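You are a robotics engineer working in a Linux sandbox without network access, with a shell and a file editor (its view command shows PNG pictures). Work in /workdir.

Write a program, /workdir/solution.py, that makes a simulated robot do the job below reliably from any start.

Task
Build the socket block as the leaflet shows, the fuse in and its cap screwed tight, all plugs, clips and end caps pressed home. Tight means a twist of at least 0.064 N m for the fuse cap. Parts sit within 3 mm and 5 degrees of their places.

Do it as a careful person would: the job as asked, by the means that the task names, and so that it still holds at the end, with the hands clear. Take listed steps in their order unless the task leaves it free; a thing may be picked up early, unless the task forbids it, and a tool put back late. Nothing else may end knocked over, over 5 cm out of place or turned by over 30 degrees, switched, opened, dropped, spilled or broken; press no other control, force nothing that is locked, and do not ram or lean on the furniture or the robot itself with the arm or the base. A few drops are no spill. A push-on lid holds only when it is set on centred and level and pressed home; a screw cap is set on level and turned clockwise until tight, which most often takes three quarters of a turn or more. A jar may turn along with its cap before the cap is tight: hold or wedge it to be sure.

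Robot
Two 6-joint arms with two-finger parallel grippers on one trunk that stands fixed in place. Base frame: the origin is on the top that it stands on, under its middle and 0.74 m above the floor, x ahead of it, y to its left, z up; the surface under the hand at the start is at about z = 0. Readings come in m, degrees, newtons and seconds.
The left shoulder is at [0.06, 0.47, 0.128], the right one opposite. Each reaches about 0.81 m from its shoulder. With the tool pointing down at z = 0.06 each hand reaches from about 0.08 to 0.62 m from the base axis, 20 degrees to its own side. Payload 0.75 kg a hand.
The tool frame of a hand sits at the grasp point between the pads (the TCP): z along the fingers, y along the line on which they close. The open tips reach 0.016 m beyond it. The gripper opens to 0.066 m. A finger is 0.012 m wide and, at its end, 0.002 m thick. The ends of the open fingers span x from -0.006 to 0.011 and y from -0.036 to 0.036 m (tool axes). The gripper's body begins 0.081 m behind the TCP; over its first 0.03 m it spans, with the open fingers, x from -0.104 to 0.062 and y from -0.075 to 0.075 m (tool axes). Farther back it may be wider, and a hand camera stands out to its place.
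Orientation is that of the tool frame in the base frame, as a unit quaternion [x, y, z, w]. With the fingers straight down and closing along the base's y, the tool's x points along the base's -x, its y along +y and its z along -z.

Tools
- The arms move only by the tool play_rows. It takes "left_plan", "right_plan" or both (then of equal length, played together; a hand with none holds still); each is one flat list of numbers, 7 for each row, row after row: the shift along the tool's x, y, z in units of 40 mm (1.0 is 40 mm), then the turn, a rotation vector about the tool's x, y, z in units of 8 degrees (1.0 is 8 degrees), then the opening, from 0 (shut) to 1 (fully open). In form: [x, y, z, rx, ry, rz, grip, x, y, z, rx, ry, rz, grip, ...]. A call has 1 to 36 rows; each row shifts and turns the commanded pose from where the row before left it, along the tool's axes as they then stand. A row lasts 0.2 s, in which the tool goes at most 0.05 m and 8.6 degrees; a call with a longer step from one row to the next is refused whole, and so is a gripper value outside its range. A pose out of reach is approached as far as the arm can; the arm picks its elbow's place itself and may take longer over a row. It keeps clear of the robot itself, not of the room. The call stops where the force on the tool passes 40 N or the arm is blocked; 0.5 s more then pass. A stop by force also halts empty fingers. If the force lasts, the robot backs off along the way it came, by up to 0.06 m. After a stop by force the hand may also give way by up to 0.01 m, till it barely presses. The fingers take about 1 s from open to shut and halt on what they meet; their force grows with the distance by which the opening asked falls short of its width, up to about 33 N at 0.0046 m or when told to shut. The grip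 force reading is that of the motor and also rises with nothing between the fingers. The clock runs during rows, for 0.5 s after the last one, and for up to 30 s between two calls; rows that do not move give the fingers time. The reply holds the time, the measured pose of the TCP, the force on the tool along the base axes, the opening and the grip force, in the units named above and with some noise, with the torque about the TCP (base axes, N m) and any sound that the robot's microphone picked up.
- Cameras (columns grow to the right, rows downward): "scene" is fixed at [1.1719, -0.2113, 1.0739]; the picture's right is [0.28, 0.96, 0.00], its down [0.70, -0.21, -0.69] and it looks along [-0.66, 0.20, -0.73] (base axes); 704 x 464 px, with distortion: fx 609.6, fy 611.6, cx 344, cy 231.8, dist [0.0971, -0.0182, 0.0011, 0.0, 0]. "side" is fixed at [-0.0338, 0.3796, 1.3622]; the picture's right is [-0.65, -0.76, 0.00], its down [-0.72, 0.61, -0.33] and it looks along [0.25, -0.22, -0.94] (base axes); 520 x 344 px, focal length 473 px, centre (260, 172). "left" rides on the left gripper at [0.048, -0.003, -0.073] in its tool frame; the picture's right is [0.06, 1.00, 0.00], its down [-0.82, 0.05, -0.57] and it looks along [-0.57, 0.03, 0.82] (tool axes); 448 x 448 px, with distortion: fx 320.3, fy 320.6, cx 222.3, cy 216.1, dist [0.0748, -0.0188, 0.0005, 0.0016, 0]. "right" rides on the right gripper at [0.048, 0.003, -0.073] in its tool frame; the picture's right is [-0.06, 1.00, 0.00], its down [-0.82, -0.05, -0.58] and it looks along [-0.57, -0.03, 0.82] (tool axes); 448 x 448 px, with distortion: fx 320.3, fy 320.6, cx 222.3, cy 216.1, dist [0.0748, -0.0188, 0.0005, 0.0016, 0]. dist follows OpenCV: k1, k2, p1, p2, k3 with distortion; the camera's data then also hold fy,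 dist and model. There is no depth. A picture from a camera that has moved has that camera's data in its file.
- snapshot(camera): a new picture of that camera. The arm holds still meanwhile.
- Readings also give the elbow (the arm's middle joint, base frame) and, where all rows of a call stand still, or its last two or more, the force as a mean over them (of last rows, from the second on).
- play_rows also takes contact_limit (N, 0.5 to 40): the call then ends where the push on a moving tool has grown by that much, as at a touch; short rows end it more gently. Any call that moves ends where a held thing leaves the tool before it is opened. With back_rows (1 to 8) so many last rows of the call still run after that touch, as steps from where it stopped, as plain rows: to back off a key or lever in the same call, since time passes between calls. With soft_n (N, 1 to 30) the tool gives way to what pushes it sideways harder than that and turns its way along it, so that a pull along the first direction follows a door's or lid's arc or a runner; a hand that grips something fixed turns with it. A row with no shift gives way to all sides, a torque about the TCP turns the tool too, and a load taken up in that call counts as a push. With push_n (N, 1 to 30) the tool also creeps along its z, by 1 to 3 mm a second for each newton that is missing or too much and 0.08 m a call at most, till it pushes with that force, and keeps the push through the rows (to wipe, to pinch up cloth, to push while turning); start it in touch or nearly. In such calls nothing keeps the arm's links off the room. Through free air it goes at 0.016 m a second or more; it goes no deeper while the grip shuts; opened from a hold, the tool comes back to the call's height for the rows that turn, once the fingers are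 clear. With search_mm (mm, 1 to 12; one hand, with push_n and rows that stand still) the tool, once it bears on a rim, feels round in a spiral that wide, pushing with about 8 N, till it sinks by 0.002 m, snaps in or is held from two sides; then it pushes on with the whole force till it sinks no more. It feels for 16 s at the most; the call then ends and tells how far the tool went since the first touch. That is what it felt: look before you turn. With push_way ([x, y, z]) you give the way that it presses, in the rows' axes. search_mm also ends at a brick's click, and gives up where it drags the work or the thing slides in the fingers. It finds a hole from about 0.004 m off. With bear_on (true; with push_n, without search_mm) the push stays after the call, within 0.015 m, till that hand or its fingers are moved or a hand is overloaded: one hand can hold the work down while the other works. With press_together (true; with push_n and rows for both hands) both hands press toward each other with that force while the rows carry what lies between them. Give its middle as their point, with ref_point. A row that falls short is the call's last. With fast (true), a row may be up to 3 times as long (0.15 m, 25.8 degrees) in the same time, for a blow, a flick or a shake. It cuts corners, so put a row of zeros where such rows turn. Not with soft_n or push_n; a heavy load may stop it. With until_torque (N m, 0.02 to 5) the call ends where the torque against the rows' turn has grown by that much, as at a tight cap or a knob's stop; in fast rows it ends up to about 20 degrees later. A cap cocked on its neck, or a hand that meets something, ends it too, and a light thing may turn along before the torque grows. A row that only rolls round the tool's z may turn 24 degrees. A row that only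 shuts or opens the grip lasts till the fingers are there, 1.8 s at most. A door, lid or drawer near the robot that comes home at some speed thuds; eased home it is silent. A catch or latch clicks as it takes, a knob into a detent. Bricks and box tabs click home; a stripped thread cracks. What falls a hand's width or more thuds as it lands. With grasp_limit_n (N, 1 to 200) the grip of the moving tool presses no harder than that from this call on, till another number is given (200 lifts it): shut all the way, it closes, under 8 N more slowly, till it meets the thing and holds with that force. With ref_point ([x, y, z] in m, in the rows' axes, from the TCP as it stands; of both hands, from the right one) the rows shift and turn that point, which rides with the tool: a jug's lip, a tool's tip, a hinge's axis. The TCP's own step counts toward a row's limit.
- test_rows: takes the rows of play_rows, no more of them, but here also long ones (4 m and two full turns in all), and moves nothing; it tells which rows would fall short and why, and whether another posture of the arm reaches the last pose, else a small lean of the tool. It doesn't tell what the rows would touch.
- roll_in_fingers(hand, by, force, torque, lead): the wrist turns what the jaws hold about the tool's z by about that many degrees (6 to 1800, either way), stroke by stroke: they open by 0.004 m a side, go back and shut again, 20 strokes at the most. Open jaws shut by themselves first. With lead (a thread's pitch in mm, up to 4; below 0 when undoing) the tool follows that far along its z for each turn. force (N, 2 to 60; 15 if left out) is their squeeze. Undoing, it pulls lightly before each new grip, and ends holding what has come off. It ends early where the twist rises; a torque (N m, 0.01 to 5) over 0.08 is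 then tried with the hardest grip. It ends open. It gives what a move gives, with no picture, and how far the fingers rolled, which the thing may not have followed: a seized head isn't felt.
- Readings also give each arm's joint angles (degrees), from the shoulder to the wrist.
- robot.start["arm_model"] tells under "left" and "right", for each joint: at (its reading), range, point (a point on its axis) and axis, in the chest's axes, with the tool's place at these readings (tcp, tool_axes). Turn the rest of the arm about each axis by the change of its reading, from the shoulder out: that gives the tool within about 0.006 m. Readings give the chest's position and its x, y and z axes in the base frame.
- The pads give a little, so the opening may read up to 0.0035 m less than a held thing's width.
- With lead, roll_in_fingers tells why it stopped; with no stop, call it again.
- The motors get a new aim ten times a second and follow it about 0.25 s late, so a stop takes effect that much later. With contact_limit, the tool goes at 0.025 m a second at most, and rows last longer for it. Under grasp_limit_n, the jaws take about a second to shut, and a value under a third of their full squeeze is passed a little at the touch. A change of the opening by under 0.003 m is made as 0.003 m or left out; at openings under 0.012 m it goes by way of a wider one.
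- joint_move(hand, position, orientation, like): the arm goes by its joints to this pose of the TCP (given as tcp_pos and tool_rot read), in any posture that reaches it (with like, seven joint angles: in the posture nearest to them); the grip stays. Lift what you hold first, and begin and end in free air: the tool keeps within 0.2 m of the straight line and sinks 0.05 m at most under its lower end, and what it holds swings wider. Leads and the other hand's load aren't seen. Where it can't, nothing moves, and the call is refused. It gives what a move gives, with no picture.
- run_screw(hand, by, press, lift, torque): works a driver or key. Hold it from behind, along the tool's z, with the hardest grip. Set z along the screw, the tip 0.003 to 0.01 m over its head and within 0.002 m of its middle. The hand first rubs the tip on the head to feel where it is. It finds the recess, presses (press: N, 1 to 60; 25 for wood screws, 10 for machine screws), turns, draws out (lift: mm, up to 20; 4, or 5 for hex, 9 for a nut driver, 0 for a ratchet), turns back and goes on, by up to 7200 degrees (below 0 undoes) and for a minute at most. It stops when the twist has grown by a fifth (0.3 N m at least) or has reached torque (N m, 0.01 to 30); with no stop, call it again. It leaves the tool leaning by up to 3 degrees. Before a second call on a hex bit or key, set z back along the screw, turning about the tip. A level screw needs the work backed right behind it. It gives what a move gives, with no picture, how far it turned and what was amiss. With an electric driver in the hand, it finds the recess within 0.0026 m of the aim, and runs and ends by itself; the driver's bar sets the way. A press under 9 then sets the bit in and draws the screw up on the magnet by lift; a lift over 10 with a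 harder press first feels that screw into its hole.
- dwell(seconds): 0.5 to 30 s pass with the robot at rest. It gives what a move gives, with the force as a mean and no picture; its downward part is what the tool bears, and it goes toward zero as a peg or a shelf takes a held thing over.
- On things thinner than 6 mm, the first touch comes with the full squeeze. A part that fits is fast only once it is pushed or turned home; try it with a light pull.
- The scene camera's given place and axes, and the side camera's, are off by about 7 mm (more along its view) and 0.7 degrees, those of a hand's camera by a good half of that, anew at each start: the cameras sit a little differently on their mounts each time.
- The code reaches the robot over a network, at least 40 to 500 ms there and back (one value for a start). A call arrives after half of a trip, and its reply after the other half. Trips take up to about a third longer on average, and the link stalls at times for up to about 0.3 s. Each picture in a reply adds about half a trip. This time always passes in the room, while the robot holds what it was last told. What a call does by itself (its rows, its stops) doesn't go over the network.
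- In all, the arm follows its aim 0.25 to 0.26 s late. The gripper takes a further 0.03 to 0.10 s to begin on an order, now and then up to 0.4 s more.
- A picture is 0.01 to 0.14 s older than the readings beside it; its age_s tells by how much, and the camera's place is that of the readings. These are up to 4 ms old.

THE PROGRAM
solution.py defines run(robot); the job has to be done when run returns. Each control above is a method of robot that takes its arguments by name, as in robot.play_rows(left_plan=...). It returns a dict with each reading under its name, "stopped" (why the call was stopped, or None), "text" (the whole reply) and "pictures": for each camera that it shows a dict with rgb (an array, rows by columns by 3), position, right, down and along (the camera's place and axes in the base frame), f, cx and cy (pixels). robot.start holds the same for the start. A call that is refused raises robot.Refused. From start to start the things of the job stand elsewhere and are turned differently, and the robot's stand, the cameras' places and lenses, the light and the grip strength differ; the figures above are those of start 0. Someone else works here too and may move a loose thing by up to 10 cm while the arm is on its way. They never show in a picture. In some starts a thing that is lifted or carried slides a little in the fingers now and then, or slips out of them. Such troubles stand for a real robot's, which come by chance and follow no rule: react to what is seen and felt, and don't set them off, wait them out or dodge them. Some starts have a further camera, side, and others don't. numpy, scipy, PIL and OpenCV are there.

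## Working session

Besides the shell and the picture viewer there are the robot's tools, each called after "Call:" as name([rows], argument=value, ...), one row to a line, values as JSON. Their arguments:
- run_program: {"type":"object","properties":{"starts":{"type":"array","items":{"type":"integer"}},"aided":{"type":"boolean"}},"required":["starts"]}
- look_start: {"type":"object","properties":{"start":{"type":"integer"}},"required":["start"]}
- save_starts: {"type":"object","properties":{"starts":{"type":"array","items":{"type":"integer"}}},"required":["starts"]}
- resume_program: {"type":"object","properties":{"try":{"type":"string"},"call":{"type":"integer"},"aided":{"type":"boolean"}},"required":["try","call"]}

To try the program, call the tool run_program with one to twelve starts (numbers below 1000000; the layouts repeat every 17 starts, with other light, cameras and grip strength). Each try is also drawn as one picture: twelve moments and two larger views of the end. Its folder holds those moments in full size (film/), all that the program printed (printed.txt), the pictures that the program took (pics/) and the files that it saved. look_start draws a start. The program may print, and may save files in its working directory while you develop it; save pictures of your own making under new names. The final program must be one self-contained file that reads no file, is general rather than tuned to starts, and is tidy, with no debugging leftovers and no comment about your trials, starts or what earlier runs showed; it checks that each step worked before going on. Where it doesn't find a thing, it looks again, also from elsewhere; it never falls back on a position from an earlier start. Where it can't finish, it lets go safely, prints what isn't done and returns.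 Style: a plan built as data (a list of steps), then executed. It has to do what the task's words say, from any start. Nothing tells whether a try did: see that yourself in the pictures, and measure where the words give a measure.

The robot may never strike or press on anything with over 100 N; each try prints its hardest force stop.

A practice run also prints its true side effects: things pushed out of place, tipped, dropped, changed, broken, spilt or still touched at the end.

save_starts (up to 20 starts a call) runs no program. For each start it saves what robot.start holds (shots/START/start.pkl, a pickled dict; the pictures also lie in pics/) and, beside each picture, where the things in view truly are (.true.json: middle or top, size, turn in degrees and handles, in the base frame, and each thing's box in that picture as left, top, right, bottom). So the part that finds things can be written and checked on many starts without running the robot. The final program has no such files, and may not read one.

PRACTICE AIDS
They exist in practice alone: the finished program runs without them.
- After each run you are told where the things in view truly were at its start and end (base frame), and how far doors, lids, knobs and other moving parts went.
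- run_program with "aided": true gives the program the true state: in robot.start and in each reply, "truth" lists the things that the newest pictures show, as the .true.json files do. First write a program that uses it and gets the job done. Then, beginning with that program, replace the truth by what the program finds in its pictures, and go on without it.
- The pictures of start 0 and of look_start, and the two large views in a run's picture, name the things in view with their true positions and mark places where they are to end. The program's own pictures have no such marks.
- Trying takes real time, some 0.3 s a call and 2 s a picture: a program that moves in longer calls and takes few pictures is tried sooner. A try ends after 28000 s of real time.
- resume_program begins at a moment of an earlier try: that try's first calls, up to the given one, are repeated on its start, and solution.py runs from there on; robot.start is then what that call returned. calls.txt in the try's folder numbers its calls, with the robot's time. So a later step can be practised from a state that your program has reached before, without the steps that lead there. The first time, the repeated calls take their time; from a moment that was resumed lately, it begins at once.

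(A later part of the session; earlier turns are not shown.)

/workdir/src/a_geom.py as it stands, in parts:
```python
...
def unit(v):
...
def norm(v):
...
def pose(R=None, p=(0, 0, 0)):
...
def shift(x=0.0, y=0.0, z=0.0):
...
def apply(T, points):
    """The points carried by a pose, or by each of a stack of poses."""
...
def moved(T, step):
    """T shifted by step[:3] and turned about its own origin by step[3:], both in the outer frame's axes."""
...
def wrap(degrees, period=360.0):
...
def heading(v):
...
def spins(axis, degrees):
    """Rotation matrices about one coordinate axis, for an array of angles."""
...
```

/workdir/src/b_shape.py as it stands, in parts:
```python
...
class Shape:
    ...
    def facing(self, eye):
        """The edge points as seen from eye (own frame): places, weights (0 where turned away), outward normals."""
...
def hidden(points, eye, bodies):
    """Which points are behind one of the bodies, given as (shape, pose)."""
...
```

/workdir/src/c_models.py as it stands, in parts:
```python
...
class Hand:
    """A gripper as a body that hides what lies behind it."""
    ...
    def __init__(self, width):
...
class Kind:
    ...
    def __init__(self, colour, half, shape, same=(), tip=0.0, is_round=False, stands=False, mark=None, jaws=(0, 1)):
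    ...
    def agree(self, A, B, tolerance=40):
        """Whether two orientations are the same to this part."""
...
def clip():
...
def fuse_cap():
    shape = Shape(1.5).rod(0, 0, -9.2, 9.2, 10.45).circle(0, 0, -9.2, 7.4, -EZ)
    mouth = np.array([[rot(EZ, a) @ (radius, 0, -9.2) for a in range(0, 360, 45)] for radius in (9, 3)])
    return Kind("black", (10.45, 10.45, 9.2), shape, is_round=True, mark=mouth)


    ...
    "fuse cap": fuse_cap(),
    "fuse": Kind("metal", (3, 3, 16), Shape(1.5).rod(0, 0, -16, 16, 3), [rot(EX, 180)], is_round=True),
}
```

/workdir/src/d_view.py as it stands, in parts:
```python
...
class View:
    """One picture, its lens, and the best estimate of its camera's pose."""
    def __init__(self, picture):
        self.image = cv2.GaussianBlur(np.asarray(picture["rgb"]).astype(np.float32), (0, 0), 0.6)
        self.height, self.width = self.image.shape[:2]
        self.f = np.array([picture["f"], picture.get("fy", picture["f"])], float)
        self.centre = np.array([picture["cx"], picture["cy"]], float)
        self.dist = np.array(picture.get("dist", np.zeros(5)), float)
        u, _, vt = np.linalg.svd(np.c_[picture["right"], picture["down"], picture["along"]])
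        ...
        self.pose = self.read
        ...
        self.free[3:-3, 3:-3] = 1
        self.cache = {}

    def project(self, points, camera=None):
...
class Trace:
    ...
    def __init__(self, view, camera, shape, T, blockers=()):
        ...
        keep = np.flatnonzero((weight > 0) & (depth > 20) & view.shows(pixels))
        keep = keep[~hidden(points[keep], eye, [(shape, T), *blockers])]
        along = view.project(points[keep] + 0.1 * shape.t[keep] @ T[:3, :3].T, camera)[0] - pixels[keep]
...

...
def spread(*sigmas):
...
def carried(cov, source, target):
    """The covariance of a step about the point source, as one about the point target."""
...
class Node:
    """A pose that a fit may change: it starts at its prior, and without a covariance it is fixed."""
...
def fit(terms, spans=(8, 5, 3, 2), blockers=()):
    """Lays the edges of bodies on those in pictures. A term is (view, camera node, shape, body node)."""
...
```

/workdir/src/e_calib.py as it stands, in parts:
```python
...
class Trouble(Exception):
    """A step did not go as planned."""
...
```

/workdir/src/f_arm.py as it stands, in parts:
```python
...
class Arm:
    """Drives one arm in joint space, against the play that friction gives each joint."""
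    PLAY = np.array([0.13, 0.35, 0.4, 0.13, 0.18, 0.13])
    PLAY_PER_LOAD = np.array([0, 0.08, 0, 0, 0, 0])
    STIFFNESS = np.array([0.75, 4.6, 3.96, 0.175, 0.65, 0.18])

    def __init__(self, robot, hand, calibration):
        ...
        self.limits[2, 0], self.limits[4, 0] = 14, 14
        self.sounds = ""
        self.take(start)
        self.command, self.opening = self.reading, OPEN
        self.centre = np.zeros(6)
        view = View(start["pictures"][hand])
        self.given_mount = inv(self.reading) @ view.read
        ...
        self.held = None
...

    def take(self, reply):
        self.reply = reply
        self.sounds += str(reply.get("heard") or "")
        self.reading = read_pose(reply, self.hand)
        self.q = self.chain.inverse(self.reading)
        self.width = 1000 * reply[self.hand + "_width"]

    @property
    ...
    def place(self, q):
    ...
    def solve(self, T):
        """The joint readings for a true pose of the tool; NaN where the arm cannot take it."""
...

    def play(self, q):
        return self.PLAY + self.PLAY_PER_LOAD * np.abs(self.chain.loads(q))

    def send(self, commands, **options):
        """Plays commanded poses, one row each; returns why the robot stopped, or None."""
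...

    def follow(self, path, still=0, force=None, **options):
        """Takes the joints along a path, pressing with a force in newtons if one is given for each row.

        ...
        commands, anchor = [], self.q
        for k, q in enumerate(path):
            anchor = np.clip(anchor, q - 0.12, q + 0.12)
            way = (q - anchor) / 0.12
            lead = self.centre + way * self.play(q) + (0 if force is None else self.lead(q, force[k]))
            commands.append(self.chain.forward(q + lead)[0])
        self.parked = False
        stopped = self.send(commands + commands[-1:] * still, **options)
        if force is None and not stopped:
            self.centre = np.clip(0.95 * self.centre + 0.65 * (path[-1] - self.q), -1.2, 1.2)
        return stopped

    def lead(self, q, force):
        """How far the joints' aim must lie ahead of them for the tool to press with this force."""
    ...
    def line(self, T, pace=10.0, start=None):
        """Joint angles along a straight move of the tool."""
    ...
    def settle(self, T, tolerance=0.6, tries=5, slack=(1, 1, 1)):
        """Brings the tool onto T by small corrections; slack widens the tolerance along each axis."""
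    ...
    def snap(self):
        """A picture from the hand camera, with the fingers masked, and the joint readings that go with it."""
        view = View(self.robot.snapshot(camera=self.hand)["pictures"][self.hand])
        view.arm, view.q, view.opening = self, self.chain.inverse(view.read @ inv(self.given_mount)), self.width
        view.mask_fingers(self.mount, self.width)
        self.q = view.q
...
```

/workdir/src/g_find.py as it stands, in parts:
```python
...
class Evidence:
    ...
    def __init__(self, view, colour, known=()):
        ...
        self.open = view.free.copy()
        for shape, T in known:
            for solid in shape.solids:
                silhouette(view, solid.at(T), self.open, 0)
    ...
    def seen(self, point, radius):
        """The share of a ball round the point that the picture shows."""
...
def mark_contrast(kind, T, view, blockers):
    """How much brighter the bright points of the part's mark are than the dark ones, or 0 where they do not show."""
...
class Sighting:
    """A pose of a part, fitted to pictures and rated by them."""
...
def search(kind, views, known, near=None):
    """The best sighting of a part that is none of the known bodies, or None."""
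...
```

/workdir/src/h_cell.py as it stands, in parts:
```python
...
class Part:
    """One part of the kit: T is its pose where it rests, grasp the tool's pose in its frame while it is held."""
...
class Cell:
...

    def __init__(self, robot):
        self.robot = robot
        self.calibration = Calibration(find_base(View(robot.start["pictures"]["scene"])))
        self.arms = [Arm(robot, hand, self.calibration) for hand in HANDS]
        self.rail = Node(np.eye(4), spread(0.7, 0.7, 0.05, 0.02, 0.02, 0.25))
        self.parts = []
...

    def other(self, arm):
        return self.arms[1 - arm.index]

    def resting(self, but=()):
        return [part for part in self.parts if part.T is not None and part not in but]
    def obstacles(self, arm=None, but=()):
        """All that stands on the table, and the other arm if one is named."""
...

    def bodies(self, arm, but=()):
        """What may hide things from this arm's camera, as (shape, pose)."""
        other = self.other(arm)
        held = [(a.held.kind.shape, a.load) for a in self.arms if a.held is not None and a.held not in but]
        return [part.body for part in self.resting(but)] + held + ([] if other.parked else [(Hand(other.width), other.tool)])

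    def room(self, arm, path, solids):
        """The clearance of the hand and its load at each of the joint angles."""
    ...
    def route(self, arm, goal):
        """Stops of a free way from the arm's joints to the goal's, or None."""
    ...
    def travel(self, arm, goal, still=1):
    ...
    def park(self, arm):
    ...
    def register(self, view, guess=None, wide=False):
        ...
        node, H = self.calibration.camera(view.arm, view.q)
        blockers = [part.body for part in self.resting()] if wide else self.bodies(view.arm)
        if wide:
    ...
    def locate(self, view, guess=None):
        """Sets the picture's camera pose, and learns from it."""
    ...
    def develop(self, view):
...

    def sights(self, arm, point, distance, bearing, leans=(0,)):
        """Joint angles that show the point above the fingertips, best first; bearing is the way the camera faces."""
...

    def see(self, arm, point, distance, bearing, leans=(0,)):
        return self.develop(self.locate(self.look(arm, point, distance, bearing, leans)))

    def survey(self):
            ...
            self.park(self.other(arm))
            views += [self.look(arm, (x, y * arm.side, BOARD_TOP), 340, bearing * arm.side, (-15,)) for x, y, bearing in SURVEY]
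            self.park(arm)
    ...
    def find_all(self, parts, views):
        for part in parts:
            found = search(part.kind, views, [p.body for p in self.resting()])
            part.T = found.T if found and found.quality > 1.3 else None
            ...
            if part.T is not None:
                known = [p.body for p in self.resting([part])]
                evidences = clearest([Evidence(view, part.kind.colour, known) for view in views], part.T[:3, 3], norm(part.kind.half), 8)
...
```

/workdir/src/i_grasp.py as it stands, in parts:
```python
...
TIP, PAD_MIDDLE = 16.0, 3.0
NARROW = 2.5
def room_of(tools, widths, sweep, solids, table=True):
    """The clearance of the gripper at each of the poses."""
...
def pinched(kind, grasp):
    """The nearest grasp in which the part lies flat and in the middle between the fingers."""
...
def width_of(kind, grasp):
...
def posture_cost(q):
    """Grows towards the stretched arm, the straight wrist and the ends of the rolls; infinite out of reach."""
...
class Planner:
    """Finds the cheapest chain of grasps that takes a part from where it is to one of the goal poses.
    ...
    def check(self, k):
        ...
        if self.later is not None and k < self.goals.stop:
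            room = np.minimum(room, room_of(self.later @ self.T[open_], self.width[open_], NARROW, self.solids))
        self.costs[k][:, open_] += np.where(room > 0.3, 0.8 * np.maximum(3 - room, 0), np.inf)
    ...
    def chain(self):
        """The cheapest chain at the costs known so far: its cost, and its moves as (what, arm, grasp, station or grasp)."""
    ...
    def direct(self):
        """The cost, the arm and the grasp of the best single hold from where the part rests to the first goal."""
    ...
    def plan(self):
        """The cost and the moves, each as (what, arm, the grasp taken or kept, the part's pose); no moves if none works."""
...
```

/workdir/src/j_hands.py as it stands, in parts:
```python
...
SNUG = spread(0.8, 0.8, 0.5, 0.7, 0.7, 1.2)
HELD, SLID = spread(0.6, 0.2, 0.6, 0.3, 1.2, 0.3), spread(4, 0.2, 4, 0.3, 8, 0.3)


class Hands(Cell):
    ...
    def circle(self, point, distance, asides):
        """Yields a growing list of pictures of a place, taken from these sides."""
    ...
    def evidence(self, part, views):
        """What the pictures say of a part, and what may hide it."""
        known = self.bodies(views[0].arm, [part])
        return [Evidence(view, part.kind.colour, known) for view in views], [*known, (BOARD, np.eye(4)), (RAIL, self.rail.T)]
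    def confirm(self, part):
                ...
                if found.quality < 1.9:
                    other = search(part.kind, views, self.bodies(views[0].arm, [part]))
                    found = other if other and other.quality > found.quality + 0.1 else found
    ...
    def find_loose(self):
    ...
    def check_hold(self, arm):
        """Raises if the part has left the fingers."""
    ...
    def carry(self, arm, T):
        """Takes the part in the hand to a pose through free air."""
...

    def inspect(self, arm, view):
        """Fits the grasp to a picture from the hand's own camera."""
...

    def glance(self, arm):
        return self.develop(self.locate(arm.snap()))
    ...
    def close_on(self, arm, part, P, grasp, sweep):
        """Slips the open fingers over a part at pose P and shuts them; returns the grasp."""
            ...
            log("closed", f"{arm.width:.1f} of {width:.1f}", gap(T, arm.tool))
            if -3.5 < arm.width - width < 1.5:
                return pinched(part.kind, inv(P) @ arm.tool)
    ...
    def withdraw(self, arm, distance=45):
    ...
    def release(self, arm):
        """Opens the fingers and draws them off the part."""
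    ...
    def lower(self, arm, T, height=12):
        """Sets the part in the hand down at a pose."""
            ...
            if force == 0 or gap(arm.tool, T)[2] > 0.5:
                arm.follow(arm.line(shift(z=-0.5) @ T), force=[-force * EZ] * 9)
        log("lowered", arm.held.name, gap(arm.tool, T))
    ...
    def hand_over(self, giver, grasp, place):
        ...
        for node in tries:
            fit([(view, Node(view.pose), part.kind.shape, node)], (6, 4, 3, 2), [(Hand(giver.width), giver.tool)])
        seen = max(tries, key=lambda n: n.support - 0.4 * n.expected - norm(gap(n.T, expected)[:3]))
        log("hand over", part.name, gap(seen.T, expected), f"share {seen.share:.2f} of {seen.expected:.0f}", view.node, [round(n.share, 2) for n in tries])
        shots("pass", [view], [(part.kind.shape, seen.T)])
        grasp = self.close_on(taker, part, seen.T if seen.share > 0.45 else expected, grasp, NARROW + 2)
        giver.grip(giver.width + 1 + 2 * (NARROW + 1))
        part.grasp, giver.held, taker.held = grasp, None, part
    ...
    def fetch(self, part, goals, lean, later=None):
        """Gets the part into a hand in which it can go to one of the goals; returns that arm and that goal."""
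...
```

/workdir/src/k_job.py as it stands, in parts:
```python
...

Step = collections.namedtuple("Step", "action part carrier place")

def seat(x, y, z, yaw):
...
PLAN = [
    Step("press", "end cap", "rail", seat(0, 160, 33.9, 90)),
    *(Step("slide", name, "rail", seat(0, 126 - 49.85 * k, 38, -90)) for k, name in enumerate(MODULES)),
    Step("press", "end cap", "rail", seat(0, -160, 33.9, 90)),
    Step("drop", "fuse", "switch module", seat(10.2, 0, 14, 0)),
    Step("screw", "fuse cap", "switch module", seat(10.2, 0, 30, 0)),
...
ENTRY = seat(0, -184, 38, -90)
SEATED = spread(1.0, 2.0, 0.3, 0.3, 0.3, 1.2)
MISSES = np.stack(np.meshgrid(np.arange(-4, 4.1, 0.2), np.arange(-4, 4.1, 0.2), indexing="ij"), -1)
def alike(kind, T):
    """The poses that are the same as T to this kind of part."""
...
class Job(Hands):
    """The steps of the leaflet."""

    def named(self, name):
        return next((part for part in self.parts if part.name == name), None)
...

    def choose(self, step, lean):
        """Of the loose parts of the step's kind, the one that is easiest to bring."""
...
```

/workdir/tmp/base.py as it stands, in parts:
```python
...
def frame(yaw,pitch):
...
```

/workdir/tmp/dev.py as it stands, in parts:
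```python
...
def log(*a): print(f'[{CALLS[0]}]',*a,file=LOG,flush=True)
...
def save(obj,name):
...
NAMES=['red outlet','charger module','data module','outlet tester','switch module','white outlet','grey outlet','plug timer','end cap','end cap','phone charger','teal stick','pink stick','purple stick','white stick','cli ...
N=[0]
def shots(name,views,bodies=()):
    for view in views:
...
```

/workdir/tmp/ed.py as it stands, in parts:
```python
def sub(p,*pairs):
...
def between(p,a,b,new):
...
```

View /workdir/tmp/a.png

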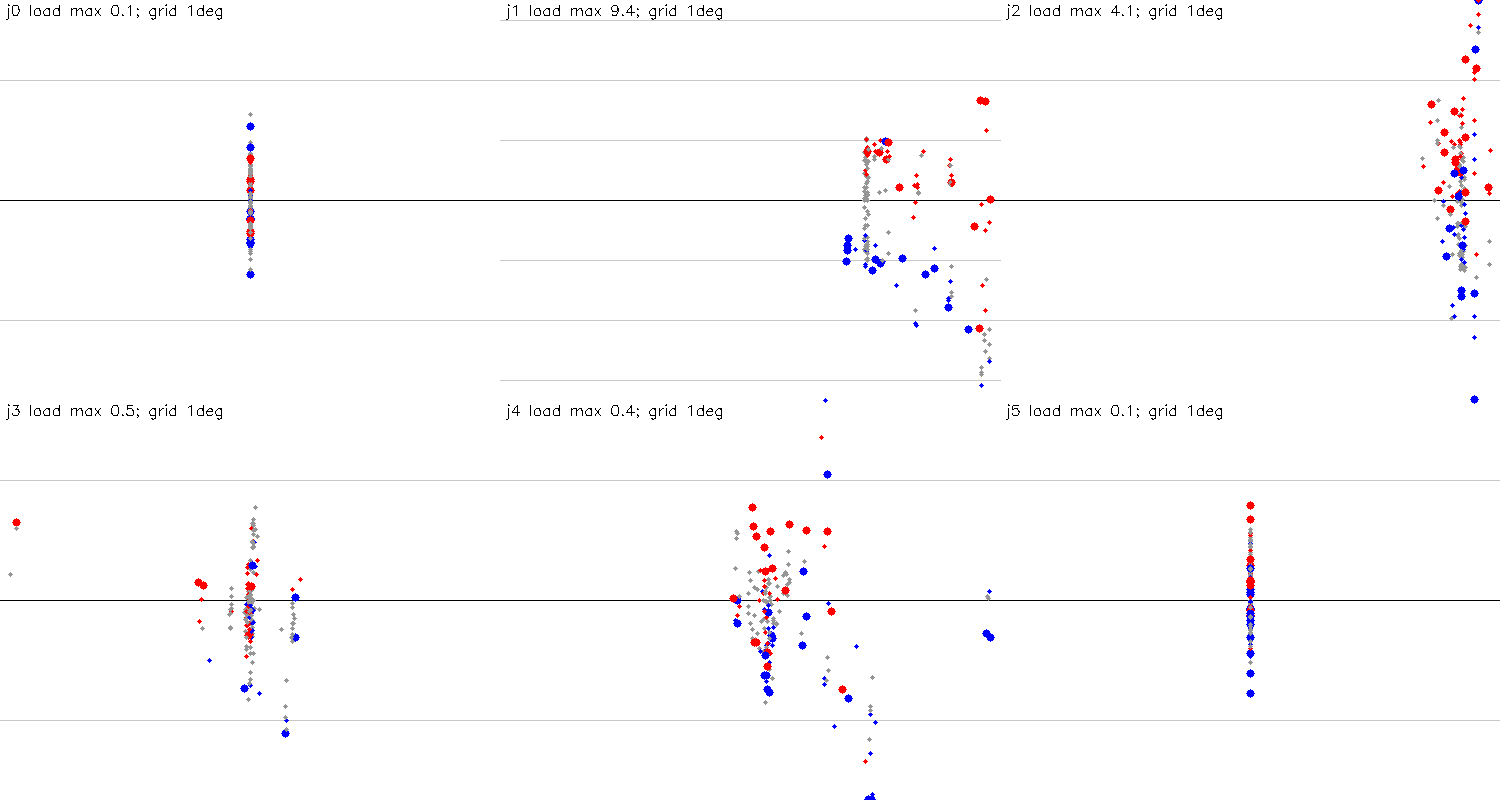

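```bash
cd /workdir && export OMP_NUM_THREADS=1 OPENBLAS_NUM_THREADS=1 && python3 - <<'E'
exec(open('/workdir/tmp/ed.py').read())
sub('src/d_view.py',
 ("        self.cache = {}\n","        self.cache, self.blockers = {}, []\n"),
 ("[(shape, T), *blockers])]","[(shape, T), *blockers, *view.blockers])]"))
sub('src/g_find.py',("        for shape, T in known:\n","        for shape, T in (*known, *view.blockers):\n"))
sub('src/f_arm.py',
 ('''    PLAY = np.array([0.13, 0.35, 0.4, 0.13, 0.18, 0.13])
    PLAY_PER_LOAD = np.array([0, 0.08, 0, 0, 0, 0])
''','''    PLAY = np.array([0.12, 0.7, 0.4, 0.13, 0.2, 0.13])
    PLAY_PER_LOAD = np.array([0, 0.05, 0, 0, 0, 0])
    SAG, SAG_PER_LOAD = np.array([0, 1.0, 0, 0, 0, 0]), np.array([0, -0.22, 0, 0, 0, 0])
'''),
 ("        self.centre = np.zeros(6)\n","        self.centre, self.slack = np.zeros(6), self.PLAY\n"),
 ('''        self.sounds = ""
        self.take(start)
''','''        self.sounds, self.partner = "", None
        self.note(start)
'''),
 ('''    def take(self, reply):
        self.reply = reply
''','''    def take(self, reply):
        self.note(reply)
        self.partner.note(reply)

    def note(self, reply):
        self.reply = reply
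'''),
 ('''    def play(self, q):
        return self.PLAY + self.PLAY_PER_LOAD * np.abs(self.chain.loads(q))
''','''    def offset(self, q, way):
        """How far the joints' aim must lie from q for them to get there going this way."""
        loads = self.chain.loads(q)
        return self.centre + self.SAG + self.SAG_PER_LOAD * loads + way * (self.slack + self.PLAY_PER_LOAD * np.abs(loads))
'''),
 ("def follow(self, path, still=0, force=None, **options):","def follow(self, path, still=0, force=None):"),
 ("pressing with a force in newtons if one is given for each row.","pressing with a force in newtons if one is given."),
 ("lead = self.centre + way * self.play(q) + (0 if force is None else self.lead(q, force[k]))","lead = self.offset(q, way) + (0 if force is None else self.lead(q, force))"),
 ("for k, q in enumerate(path):","for q in path:"),
 ("stopped = self.send(commands + commands[-1:] * still, **options)","stopped = self.send(commands + commands[-1:] * still)\n        note(way=way, force=force, goal=path[-1])"),
 ('''            self.centre = np.clip(0.95 * self.centre + 0.65 * (path[-1] - self.q), -1.2, 1.2)
''','''            error = np.clip(path[-1] - self.q, -1, 1)
            self.centre = np.clip(0.95 * self.centre + 0.6 * error, -1.3, 1.3)
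            self.slack = np.clip(self.slack + 0.06 * way * error, 0.5 * self.PLAY, 2 * self.PLAY)
'''),
 ('''        view = View(self.robot.snapshot(camera=self.hand)["pictures"][self.hand])
''','''        view = View(self.robot.snapshot(camera=self.hand)["pictures"][self.hand])
        view.blockers = [] if self.partner.parked else [(Hand(self.partner.width), self.partner.tool)]
'''))
sub('src/h_cell.py',
 ("        self.rail = Node(","        self.arms[0].partner, self.arms[1].partner = self.arms[::-1]\n        self.rail = Node("),
 ('''    def other(self, arm):
        return self.arms[1 - arm.index]

''',''),
 ('''    def bodies(self, arm, but=()):
        """What may hide things from this arm's camera, as (shape, pose)."""
        other = self.other(arm)
        held = [(a.held.kind.shape, a.load) for a in self.arms if a.held is not None and a.held not in but]
        return [part.body for part in self.resting(but)] + held + ([] if other.parked else [(Hand(other.width), other.tool)])
''','''    def bodies(self, but=()):
        """The parts, at rest or in a hand, as (shape, pose)."""
        held = [(arm.held.kind.shape, arm.load) for arm in self.arms if arm.held is not None and arm.held not in but]
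        return [part.body for part in self.resting(but)] + held
'''),
 ("[part.body for part in self.resting()] if wide else self.bodies(view.arm)","self.bodies()"))
between('src/h_cell.py','    def sights(','    def see(','''    def sights(self, arm, point, distance, leans):
        """Joint angles that show the point above the fingertips, with the ways that the camera faces and the tool's leans."""
        ray = apply(arm.mount, distance * unit(np.array([0, -0.28, 1])))
        bearings, leans = np.array(list(itertools.product(range(-180, 180, 10), leans))).T
        T = np.tile(np.eye(4), (len(leans), 1, 1))
        T[:, :3, :3] = spins(2, bearings) @ spins(1, -leans) @ DOWN
        T[:, :3, 3] = point - T[:, :3, :3] @ ray
        q = arm.solve(T)
        reached = ~np.isnan(q).any(1)
        return q[reached], bearings[reached], leans[reached]

    def look_from(self, arm, choices):
        """A picture from the first of these joint angles that is free."""
        solids = self.obstacles(arm)
        for q in choices:
            if self.room(arm, q, solids) > 14 and self.route(arm, q) is not None:
                self.travel(arm, q, 2)
                return arm.snap()
        raise Trouble(f"the {arm.hand} camera finds no place to look from")

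    def look(self, arm, point, distance, bearing, lean=0):
        q, bearings, leans = self.sights(arm, np.asarray(point, float), distance, (0, 15, -15, 30))
        return self.look_from(arm, q[np.argsort(np.abs(wrap(bearings - bearing)) + 3 * np.abs(leans - lean))])

''')
sub('src/h_cell.py',
 ("    def see(self, arm, point, distance, bearing, leans=(0,)):\n        return self.develop(self.locate(self.look(arm, point, distance, bearing, leans)))","    def see(self, arm, point, distance, bearing):\n        return self.develop(self.locate(self.look(arm, point, distance, bearing)))"),
 ("bearing * arm.side, (-15,))","bearing * arm.side, -15)"),
 ("found = search(part.kind, views, [p.body for p in self.resting()])","found = search(part.kind, views, self.bodies())"),
 ("known = [p.body for p in self.resting([part])]","known = self.bodies([part])"))
sub('src/i_grasp.py',("room_of(self.later @ self.T[open_], self.width[open_], NARROW, self.solids))","room_of(self.later @ self.T[open_], self.width[open_], NARROW, self.solids) - 3.5)"))
between('src/j_hands.py','    def inspect(','    def glance(','''    def inspect(self, arm, views, turns=(np.eye(3),)):
        """Fits the grasp to pictures, the first from the hand's own camera; turns are other ways the part may lie."""
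        part = arm.held
        self.check_hold(arm)
        tool, before = views[0].pose @ inv(arm.mount), part.grasp
        pad, into_world = apply(tool, (PAD_MIDDLE, 0, 8)), np.kron(np.eye(2), tool[:3, :3])
        blockers, rated = self.bodies([part]), []
        for R, (cov, penalty, x, z, pitch) in itertools.product(turns, GRIP_GUESSES):
            P = tool @ inv(before) @ pose(R)
            start = tool @ moved(inv(tool) @ P, np.array([x, 0, z, 0, pitch, 0]))
            node = Node(start, carried(into_world @ cov @ into_world.T, pad, P[:3, 3]), P)
            fit([(view, Node(view.pose), part.kind.shape, node) for view in views], (10, 7, 4, 2) if penalty else (6, 4, 3, 2), blockers)
            error = gap(node.T, P)
            merit = node.support - 0.4 * node.expected - 0.5 * error @ node.info @ error - penalty
            if part.kind.mark is not None:
                merit += 60 * sum(mark_contrast(part.kind, node.T, view, blockers) for view in views)
            rated.append((merit, node))
        merit, best = max(rated, key=lambda pair: pair[0])
        if len(turns) > 1:
            part.sure = all(m < merit - 6 or part.kind.agree(node.T, best.T) for m, node in rated)
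        part.grasp = inv(best.T) @ (arm.tool if len(views) > 1 else tool)
        log("inspect", len(views), part.name, gap(inv(part.grasp), inv(before)), f"share {best.share:.2f} of {best.expected:.0f}", [round(float(m - merit)) for m, _ in rated], f"width {arm.width:.1f}", *[v.node for v in views])
        shots("inspect", views, [(part.kind.shape, best.T)])
        return best.share

    def watch(self, arm):
        """Pictures of the part in this hand from its own camera and, from the side, from the other."""
        other, shape, P = arm.partner, arm.held.kind.shape, arm.load
        own = unit(P[:3, 3] - (arm.tool @ arm.mount)[:3, 3])
        blockers, rated = [(shape, P), (Hand(arm.width), arm.tool), *self.bodies([arm.held])], []
        for distance in (190, 260):
            for q in self.sights(other, P[:3, 3] - 10 * EZ, distance, (10, 22, 34))[0]:
                eye = (other.place(q) @ other.mount)[:3, 3]
                points, weight, _ = shape.facing(apply(inv(P), eye))
                shown = weight @ ~hidden(apply(P, points), eye, blockers) / weight.sum()
                rated.append((0.5 * posture_cost(q) + 3 * (own @ unit(P[:3, 3] - eye)) ** 2 - 4 * shown + distance / 100, q))
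        side = self.develop(self.locate(self.look_from(other, [q for _, q in sorted(rated, key=lambda pair: pair[0])])))
        return [self.glance(arm), side]

''')
sub('src/j_hands.py',
 ("HELD, SLID = spread(0.6, 0.2, 0.6, 0.3, 1.2, 0.3), spread(4, 0.2, 4, 0.3, 8, 0.3)\n",'''HELD, SLID = spread(1.2, 0.6, 1.0, 0.4, 1.2, 0.4), spread(4, 0.6, 4, 0.5, 8, 0.5)
# Where a fit of a grasp starts: its spread, its penalty, and its shifts and its pitch in the tool's frame.
GRIP_GUESSES = [(HELD, 0, x, 0, 0) for x in (0, 2, -2)] + [(SLID, 4, *start) for start in (
    (0, 0, 0), (4, 0, 0), (-4, 0, 0), (0, 5, 0), (0, -4, 0), (0, 0, 12), (0, 0, -12))]
'''),
 ("known = self.bodies(views[0].arm, [part])","known = self.bodies([part])"),
 ("self.bodies(views[0].arm, [part]))","self.bodies([part]))"),
 ("[p.body for p in self.resting()])","self.bodies())"),
 ("if -3.5 < arm.width - width < 1.5:","if -3.5 < arm.width - width < 4.5:"),
 ("force=[-force * EZ] * 9)","force=-force * EZ)"),
 ("(6, 4, 3, 2), [(Hand(giver.width), giver.tool)])","(6, 4, 3, 2))"),
 ("        grasp = self.close_on(taker, part, seen.T if seen.share > 0.45 else expected, grasp, NARROW + 2)\n",
  "        correction = inv(expected) @ seen.T if seen.share > 0.45 else np.eye(4)\n        self.close_on(taker, part, expected @ correction, grasp, NARROW + 2)\n        grasp = pinched(part.kind, inv(giver.load @ correction) @ taker.tool)\n"),
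 ("[round(n.share, 2) for n in tries]","[round(float(n.share), 2) for n in tries]"))
import re
for f in ('h_cell','i_grasp','j_hands','k_job'):
    p=f'/workdir/src/{f}.py'; s=open(p).read()
    s=re.sub(r'(?:self|cell)\.other\((\w+)\)',r'\1.partner',s)
    s=re.sub(r'self\.inspect\((\w+), self\.glance\(\1\)\)',r'self.inspect(\1, [self.glance(\1)])',s)
    open(p,'w').write(s)
between('src/k_job.py','    def choose(',None,'''    def choose(self, step):
        """The part for a step: of the loose ones of its kind, the one that is easiest to bring."""
        if step.key not in self.chosen:
            parts = [part for part in self.parts if part.name == step.part and not part.placed]
            goals = alike(parts[0].kind, self.home(step))
            costs = [1e3 if part.T is None or len(parts) == 1 else Planner(self, part, goals, 25).plan()[0] for part in parts]
            self.chosen[step.key] = parts[int(np.argmin(costs))]
        return self.chosen[step.key]

    def measure(self, part, cov=SEATED):
        """Fits a part that sits in the block to close pictures; returns whether they show it."""
        *_, views = self.circle(part.T[:3, 3], 190, (-50, 50))
        found = Sighting(part.kind, part.T, *self.evidence(part, views), (8, 5, 3, 2), cov)
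        log("measure", part.name, gap(found.T, part.T), found, "at", found.T[:3, 3], f"{heading(found.T[:3, 0]):.1f}")
        shots("measure", views, [(part.kind.shape, found.T)])
        if found.quality > 1.2:
            part.T = found.T
        return found.quality > 1.2

    def aim(self, part, home, lean):
        """Brings a part over its home and measures it there with both cameras; returns the arm and the part's goal."""
        for _ in range(3):
            arm, goal = self.fetch(part, alike(part.kind, home), lean)
            self.carry(arm, shift(z=part.kind.tip + 14) @ goal)
            turns = [R for R in part.kind.lookalikes if abs(width_of(part.kind, R.T @ part.grasp[:3, :3]) - width_of(part.kind, part.grasp)) < 1.5]
            self.inspect(arm, self.watch(arm), [np.eye(3)] if part.sure else turns)
            goals = alike(part.kind, home)
            goal = min(goals, key=lambda T: norm(gap(T, arm.load)[3:]))
            if norm(gap(goal, arm.load)[3:]) < 25 and not np.isnan(arm.solve(goal @ part.grasp)).any():
                return arm, goal
        raise Trouble(f"the {part.name} does not come to lie right in a hand")

    def enter(self, arm, T, depth, forces):
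        """Feels for the opening over the tool's pose T, into which the part's tip goes by depth."""
        chance = np.exp(-0.5 * (MISSES ** 2).sum(-1) / 0.8 ** 2)
        arm.follow(arm.line(shift(z=depth + 3) @ T, 10))
        for _ in range(12):
            best = np.unravel_index(cv2.GaussianBlur(chance, (0, 0), 3).argmax(), chance.shape)
            rim = shift(*MISSES[best], depth) @ T
            arm.settle(shift(z=1.8) @ rim, 0.4, 6, (1, 1, 3))
            log("  hover", MISSES[best], gap(arm.tool, shift(z=depth) @ T))
            for force in forces:
                arm.follow([arm.solve(shift(z=min(gap(arm.tool, rim)[2], 0.5) - 1.5) @ rim)], force=-force * EZ)
                error = gap(arm.tool, shift(z=depth) @ T)
                log("  feel", force, error, arm.reply[arm.hand + "_ft_force"], arm.sounds)
                if error[2] < -2.8 or "snap" in arm.sounds:
                    return True
            self.check_hold(arm)
            chance *= 1 - 0.85 * np.exp(-0.5 * ((MISSES - error[:2]) ** 2).sum(-1) / 0.6 ** 2)
            arm.follow(arm.line(shift(z=2.5 - error[2]) @ arm.tool), force=0 * EZ)
        return False

    def push(self, arm, forces):
        """Presses down harder and harder until something snaps home, then eases off."""
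        for force in forces:
            if "snap" in arm.sounds or arm.follow([arm.solve(shift(z=-1.5) @ arm.tool)], 1, -force * EZ):
                break
            log("  push", force, arm.tool[:3, 3], arm.reply[arm.hand + "_ft_force"], arm.sounds)
        arm.follow([arm.q], force=0 * EZ)
        return "snap" in arm.sounds

    def press(self, step):
        part = self.choose(step)
        if step.carrier != "rail" and not any(arm.held for arm in self.arms):
            self.measure(self.named(step.carrier))
        arm, goal = self.aim(part, self.home(step), 25)
        arm.sounds = ""
        if not self.enter(arm, goal @ part.grasp, part.kind.tip, (0, 2, 4, 7)):
            raise Trouble(f"the {part.name} finds no way into its place")
        snapped = self.push(arm, (9, 12, 15, 18, 21, 24, 26))
        log("pressed", part.name, snapped, gap(arm.load, goal))
        self.inspect(arm, [self.glance(arm), self.glance(arm.partner)])
        log("seen", gap(arm.load, goal))
        if not snapped and gap(arm.load, goal)[2] > 1.5:
            raise Trouble(f"the {part.name} does not go home")
        self.release(arm)
        part.placed = True
        self.measure(part, spread(2, 2, 2, 3, 3, 3))
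        log("RESULT", part.name, snapped, gap(part.T, goal))

    def drop(self, step):
        part = self.choose(step)
        if not any(arm.held for arm in self.arms):
            self.measure(self.named(step.carrier))
        arm, goal = self.aim(part, self.home(step), 25)
        T = goal @ part.grasp
        if not self.enter(arm, T, part.kind.tip, (0, 1.5, 3)):
            raise Trouble(f"the {part.name} finds no way into its holder")
        for force in (1, 2, 3, 4):
            if gap(arm.tool, T)[2] > 2:
                arm.follow(arm.line(T, 4), force=-force * EZ)
            log("  sink", force, gap(arm.tool, T))
        self.release(arm)
        part.placed, part.T = True, shift(z=-6) @ goal
        self.measure(part, spread(0.5, 0.5, 5, 1, 1, 1))
        log("RESULT", part.name, gap(part.T, goal))

    def screw(self, step):
        part = self.choose(step)
        arm, goal = self.aim(part, self.home(step), 4)
        T = goal @ part.grasp
        arm.follow(arm.line(shift(z=part.kind.tip + 3) @ T, 5))
        arm.settle(shift(z=part.kind.tip + 2) @ T, 0.4, 8, (1, 1, 3))
        for force in (0, 2, 4, 6):
            arm.follow(arm.line(T, 3), force=-force * EZ)
            log("  set on", force, gap(arm.tool, T), arm.sounds)
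        self.inspect(arm, [self.glance(arm), self.glance(arm.partner)])
        log("seen", gap(arm.load, goal))
        for _ in range(3):
            arm.take(self.robot.roll_in_fingers(hand=arm.hand, by=720, force=15, torque=0.09, lead=1.5))
            log("rolled", gap(arm.tool, T), arm.reply["text"][-700:])
            if arm.reply["stopped"]:
                break
        arm.command, arm.opening = arm.reading, arm.width
        part.T, part.placed, arm.held = arm.load, True, None
        self.withdraw(arm)
        self.measure(part, spread(1, 1, 3, 2, 2, 2))
        log("RESULT", part.name, gap(part.T, goal))

    def shove(self, arm, home):
        """Slides the module in the hand along the rail, as far towards its home as the arm goes."""
        part = arm.held

        def at(y, x=0.0):
            return self.rail.T @ seat(x, y, 37.5, -90) @ part.grasp

        def along():
            return (inv(self.rail.T) @ arm.load)[1, 3]

        def advance(y, x=0.0, down=2.0, ahead=1.0):
            arm.follow(arm.line(at(y, x), 7), 1, ahead * np.sign(y - along()) * EY - down * EZ)
            self.check_hold(arm)
            log("  slide to", round(y, 1), x, gap(arm.tool, at(y)), arm.reply[arm.hand + "_ft_force"])
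            return y - along()

        end = (inv(self.rail.T) @ home)[1, 3]
        stops = np.linspace(along(), end + 2, 60)
        costs = posture_cost(arm.solve(np.array([at(y) for y in stops])))
        reach = stops[np.cumsum(costs > max(1.5, costs[0] + 0.5)) == 0][-1]
        for x in (0, 0, 1, -1, 1.8, -1.8, 0.5, -0.5, 2.6, -2.6, None):
            if along() > -170:
                break
            if x is None:
                raise Trouble(f"the {part.name} does not go under the rail's lips")
            advance(-180, x, 1.0, 0.5)
            advance(-164, x)
        ahead = 1
        while along() < reach - 3 and ahead < 5:
            ahead += advance(min(along() + 22, reach), ahead=ahead) > 3
        if reach > end:
            advance(along() + 2, ahead=3)
        arm.follow([arm.q], force=0 * EZ)
        self.release(arm)

    def slide(self, step):
        part, home = self.choose(step), self.home(step)
        if not part.placed:
            arm, _ = self.fetch(part, [self.rail.T @ ENTRY], 25, home)
            self.lower(arm, self.rail.T @ ENTRY)
            self.shove(arm, home)
            part.placed = True
        for _ in range(3):
            self.measure(part)
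            if gap(home, part.T)[1] < 1.5:
                log("RESULT", part.name, gap(part.T, home))
                return
            cost, arm, grasp = Planner(self, part, [home], 25, home).direct()
            log("direct", cost, arm.hand)
            if not np.isfinite(cost):
                raise Trouble(f"no hand can slide the {part.name} on")
            self.take(arm, part, grasp)
            self.shove(arm, home)
        raise Trouble(f"the {part.name} does not slide home")

    def recover(self):
        """Lifts the hands clear after a step went wrong."""
        for arm in sorted(self.arms, key=lambda a: -a.tool[2, 3]):
            if not arm.parked and arm.tool[2, 3] < 130:
                arm.follow(arm.line(shift(z=30) @ arm.tool, 6), force=0 * EZ)

    def perform(self, step):
        for _ in range(4):
            try:
                getattr(self, step.action)(step)
                return True
            except Trouble as trouble:
                log("TROUBLE", trouble)
                self.recover()
        return False
''')
sub('src/k_job.py',
 ('Step = collections.namedtuple("Step", "action part carrier place")','''class Step(collections.namedtuple("Step", "action part carrier place")):
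    @property
    def key(self):
        return self.part, self.place[1, 3]'''),
 ('seat(10.2, 0, 14, 0)','seat(10.2, 0, 21.5, 0)'),
 ('''    def named(self, name):''','''    def __init__(self, robot):
        super().__init__(robot)
        self.chosen = {}

    def named(self, name):'''))
sub('src/c_models.py',('[rot(EX, 180)], is_round=True)','[rot(EX, 180)], 19.7, is_round=True)'),
 ('shape, is_round=True, mark=mouth)','shape, tip=10.0, is_round=True, mark=mouth)'))
sub('tmp/dev.py',("def shots(","def note(**k): TRACE[-1].update(k)\ndef shots("))
E
cat > tmp/x_b.py <<'E'
FIRST,LAST=0,99
@guarded
def run(robot):
    job=Job(robot); job.parts=[Part(n) for n in NAMES]
    job.find_loose()
    f=Part('fuse'); f.T=shift(60,-375,28); job.parts.append(f)
    for p in job.parts: log('found',p.name,None if p.T is None else p.T[:3,3])
    save(job,'s_')
    for k,step in enumerate(PLAN[:LAST]):
        log('=== step',k,step.part,'t',TRACE[-1]['t'],time.strftime('%H:%M:%S'))
        try: ok=job.perform(step)
        except Exception:
            import traceback; log(traceback.format_exc()); ok=False
        save(job,f's{k}')
        if not ok:
            log('FAILED',step.part)
            if any(a.held for a in job.arms) or step.action=='slide': break
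    for a in job.arms: job.park(a)
E
python3 tmp/build.py dev.py x_b.py
```

```text
(no output)
```

Call:
run_program(starts=[3,7])

```text
start 3: the program ran to its end; ended at 564 s after 306 calls; force stops 0; side effects: none; picture: runs/018_start3/film.png
truly, at the start (base frame, m): switch module middle [0.481, 0.005, 0.033], turned -112.0 degrees; white outlet module middle [0.495, 0.414, 0.03], turned 59.0 degrees; grey outlet module middle [0.482, -0.085, 0.03], turned -118.0 degrees; red outlet module middle [0.47, 0.075, 0.03], turned -90.0 degrees; charger module middle [0.429, -0.178, 0.03], turned 83.0 degrees; data module middle [0.501, 0.161, 0.03], turned -91.0 degrees; end cap middle [0.215, 0.316, 0.021], turned 180.0 degrees; end cap middle [0.348, 0.26, 0.019], turned 62.0 degrees; fuse cap middle [0.481, -0.282, 0.02], turned -4.0 degrees; cord clip middle [0.261, -0.401, 0.011], turned -91.0 degrees; cord clip middle [0.392, -0.297, 0.019], turned 131.0 degrees; outlet tester middle [0.255, 0.39, 0.044], turned 0.0 degrees; plug timer middle [0.335, 0.338, 0.033], turned 87.0 degrees; phone charger middle [0.33, 0.468, 0.019], turned -179.0 degrees; memory stick middle [0.24, -0.265, 0.042], turned 0.0 degrees; card reader middle [0.295, -0.265, 0.039], turned 0.0 degrees
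truly, at the end (base frame, m): switch module middle [0.316, 0.162, 0.041], turned -90.0 degrees; white outlet module middle [0.167, 0.004, 0.02], turned -92.0 degrees; grey outlet module middle [0.482, -0.085, 0.03], turned -118.0 degrees; red outlet module middle [0.47, 0.075, 0.03], turned -90.0 degrees; charger module middle [0.429, -0.178, 0.03], turned 83.0 degrees; data module middle [0.501, 0.161, 0.03], turned -91.0 degrees; fuse middle [0.375, -0.34, 0.028], turned -90.0 degrees; end cap middle [0.214, 0.316, 0.02], turned 180.0 degrees; end cap middle [0.315, 0.196, 0.031], turned 90.0 degrees; fuse cap middle [0.481, -0.282, 0.02], turned -4.0 degrees; cord clip middle [0.261, -0.401, 0.011], turned -90.0 degrees; cord clip middle [0.392, -0.297, 0.019], turned 135.0 degrees; outlet tester middle [0.255, 0.39, 0.044], turned 0.0 degrees; plug timer middle [0.335, 0.338, 0.033], turned 87.0 degrees; phone charger middle [0.33, 0.468, 0.019], turned -179.0 degrees; memory stick middle [0.24, -0.265, 0.042], turned 0.0 degrees

start 7: the program ran to its end; ended at 465 s after 259 calls; force stops 28, the hardest at 50 N; side effects: none; picture: runs/018_start7/film.png
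truly, at the start (base frame, m): switch module middle [0.449, -0.059, 0.033], turned -33.0 degrees; white outlet module middle [0.47, 0.185, 0.03], turned -90.0 degrees; grey outlet module middle [0.438, -0.17, 0.03], turned 39.0 degrees; red outlet module middle [0.492, 0.021, 0.03], turned -7.0 degrees; charger module middle [0.371, -0.259, 0.03], turned -21.0 degrees; data module middle [0.489, 0.105, 0.03], turned 54.0 degrees; fuse middle [0.375, -0.39, 0.028], turned -90.0 degrees; end cap middle [0.259, 0.25, 0.033], turned -90.0 degrees; end cap middle [0.307, 0.228, 0.019], turned 176.0 degrees; fuse cap middle [0.549, -0.374, 0.01], turned 87.0 degrees; cord clip middle [0.23, -0.355, 0.019], turned 101.0 degrees; cord clip middle [0.364, -0.428, 0.019], turned -76.0 degrees; outlet tester middle [0.148, 0.266, 0.016], turned -20.0 degrees; plug timer middle [0.475, 0.262, 0.03], turned 57.0 degrees; phone charger middle [0.441, 0.418, 0.019], turned 174.0 degrees; memory stick middle [0.24, -0.315, 0.042], turned 0.0 degrees
truly, at the end (base frame, m): switch module middle [0.314, 0.088, 0.042], turned -109.0 degrees; white outlet module middle [0.47, 0.186, 0.03], turned -90.0 degrees; grey outlet module middle [0.438, -0.169, 0.03], turned 39.0 degrees; red outlet module middle [0.492, 0.022, 0.03], turned -7.0 degrees; charger module middle [0.378, -0.276, 0.03], turned 0.0 degrees; data module middle [0.489, 0.106, 0.03], turned 54.0 degrees; fuse middle [0.375, -0.389, 0.028], turned -90.0 degrees; end cap middle [0.326, 0.121, 0.032], turned -109.0 degrees; end cap middle [0.307, 0.229, 0.019], turned 175.0 degrees; fuse cap middle [0.549, -0.374, 0.01], turned 87.0 degrees; cord clip middle [0.231, -0.354, 0.019], turned 109.0 degrees; cord clip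 middle [0.364, -0.428, 0.019], turned -82.0 degrees; outlet tester middle [0.148, 0.266, 0.016], turned -20.0 degrees; plug timer middle [0.475, 0.263, 0.03], turned 57.0 degrees; phone charger middle [0.441, 0.419, 0.019], turned 174.0 degrees; memory stick middle [0.24, -0.314, 0.042], turned 0.0 degrees
```

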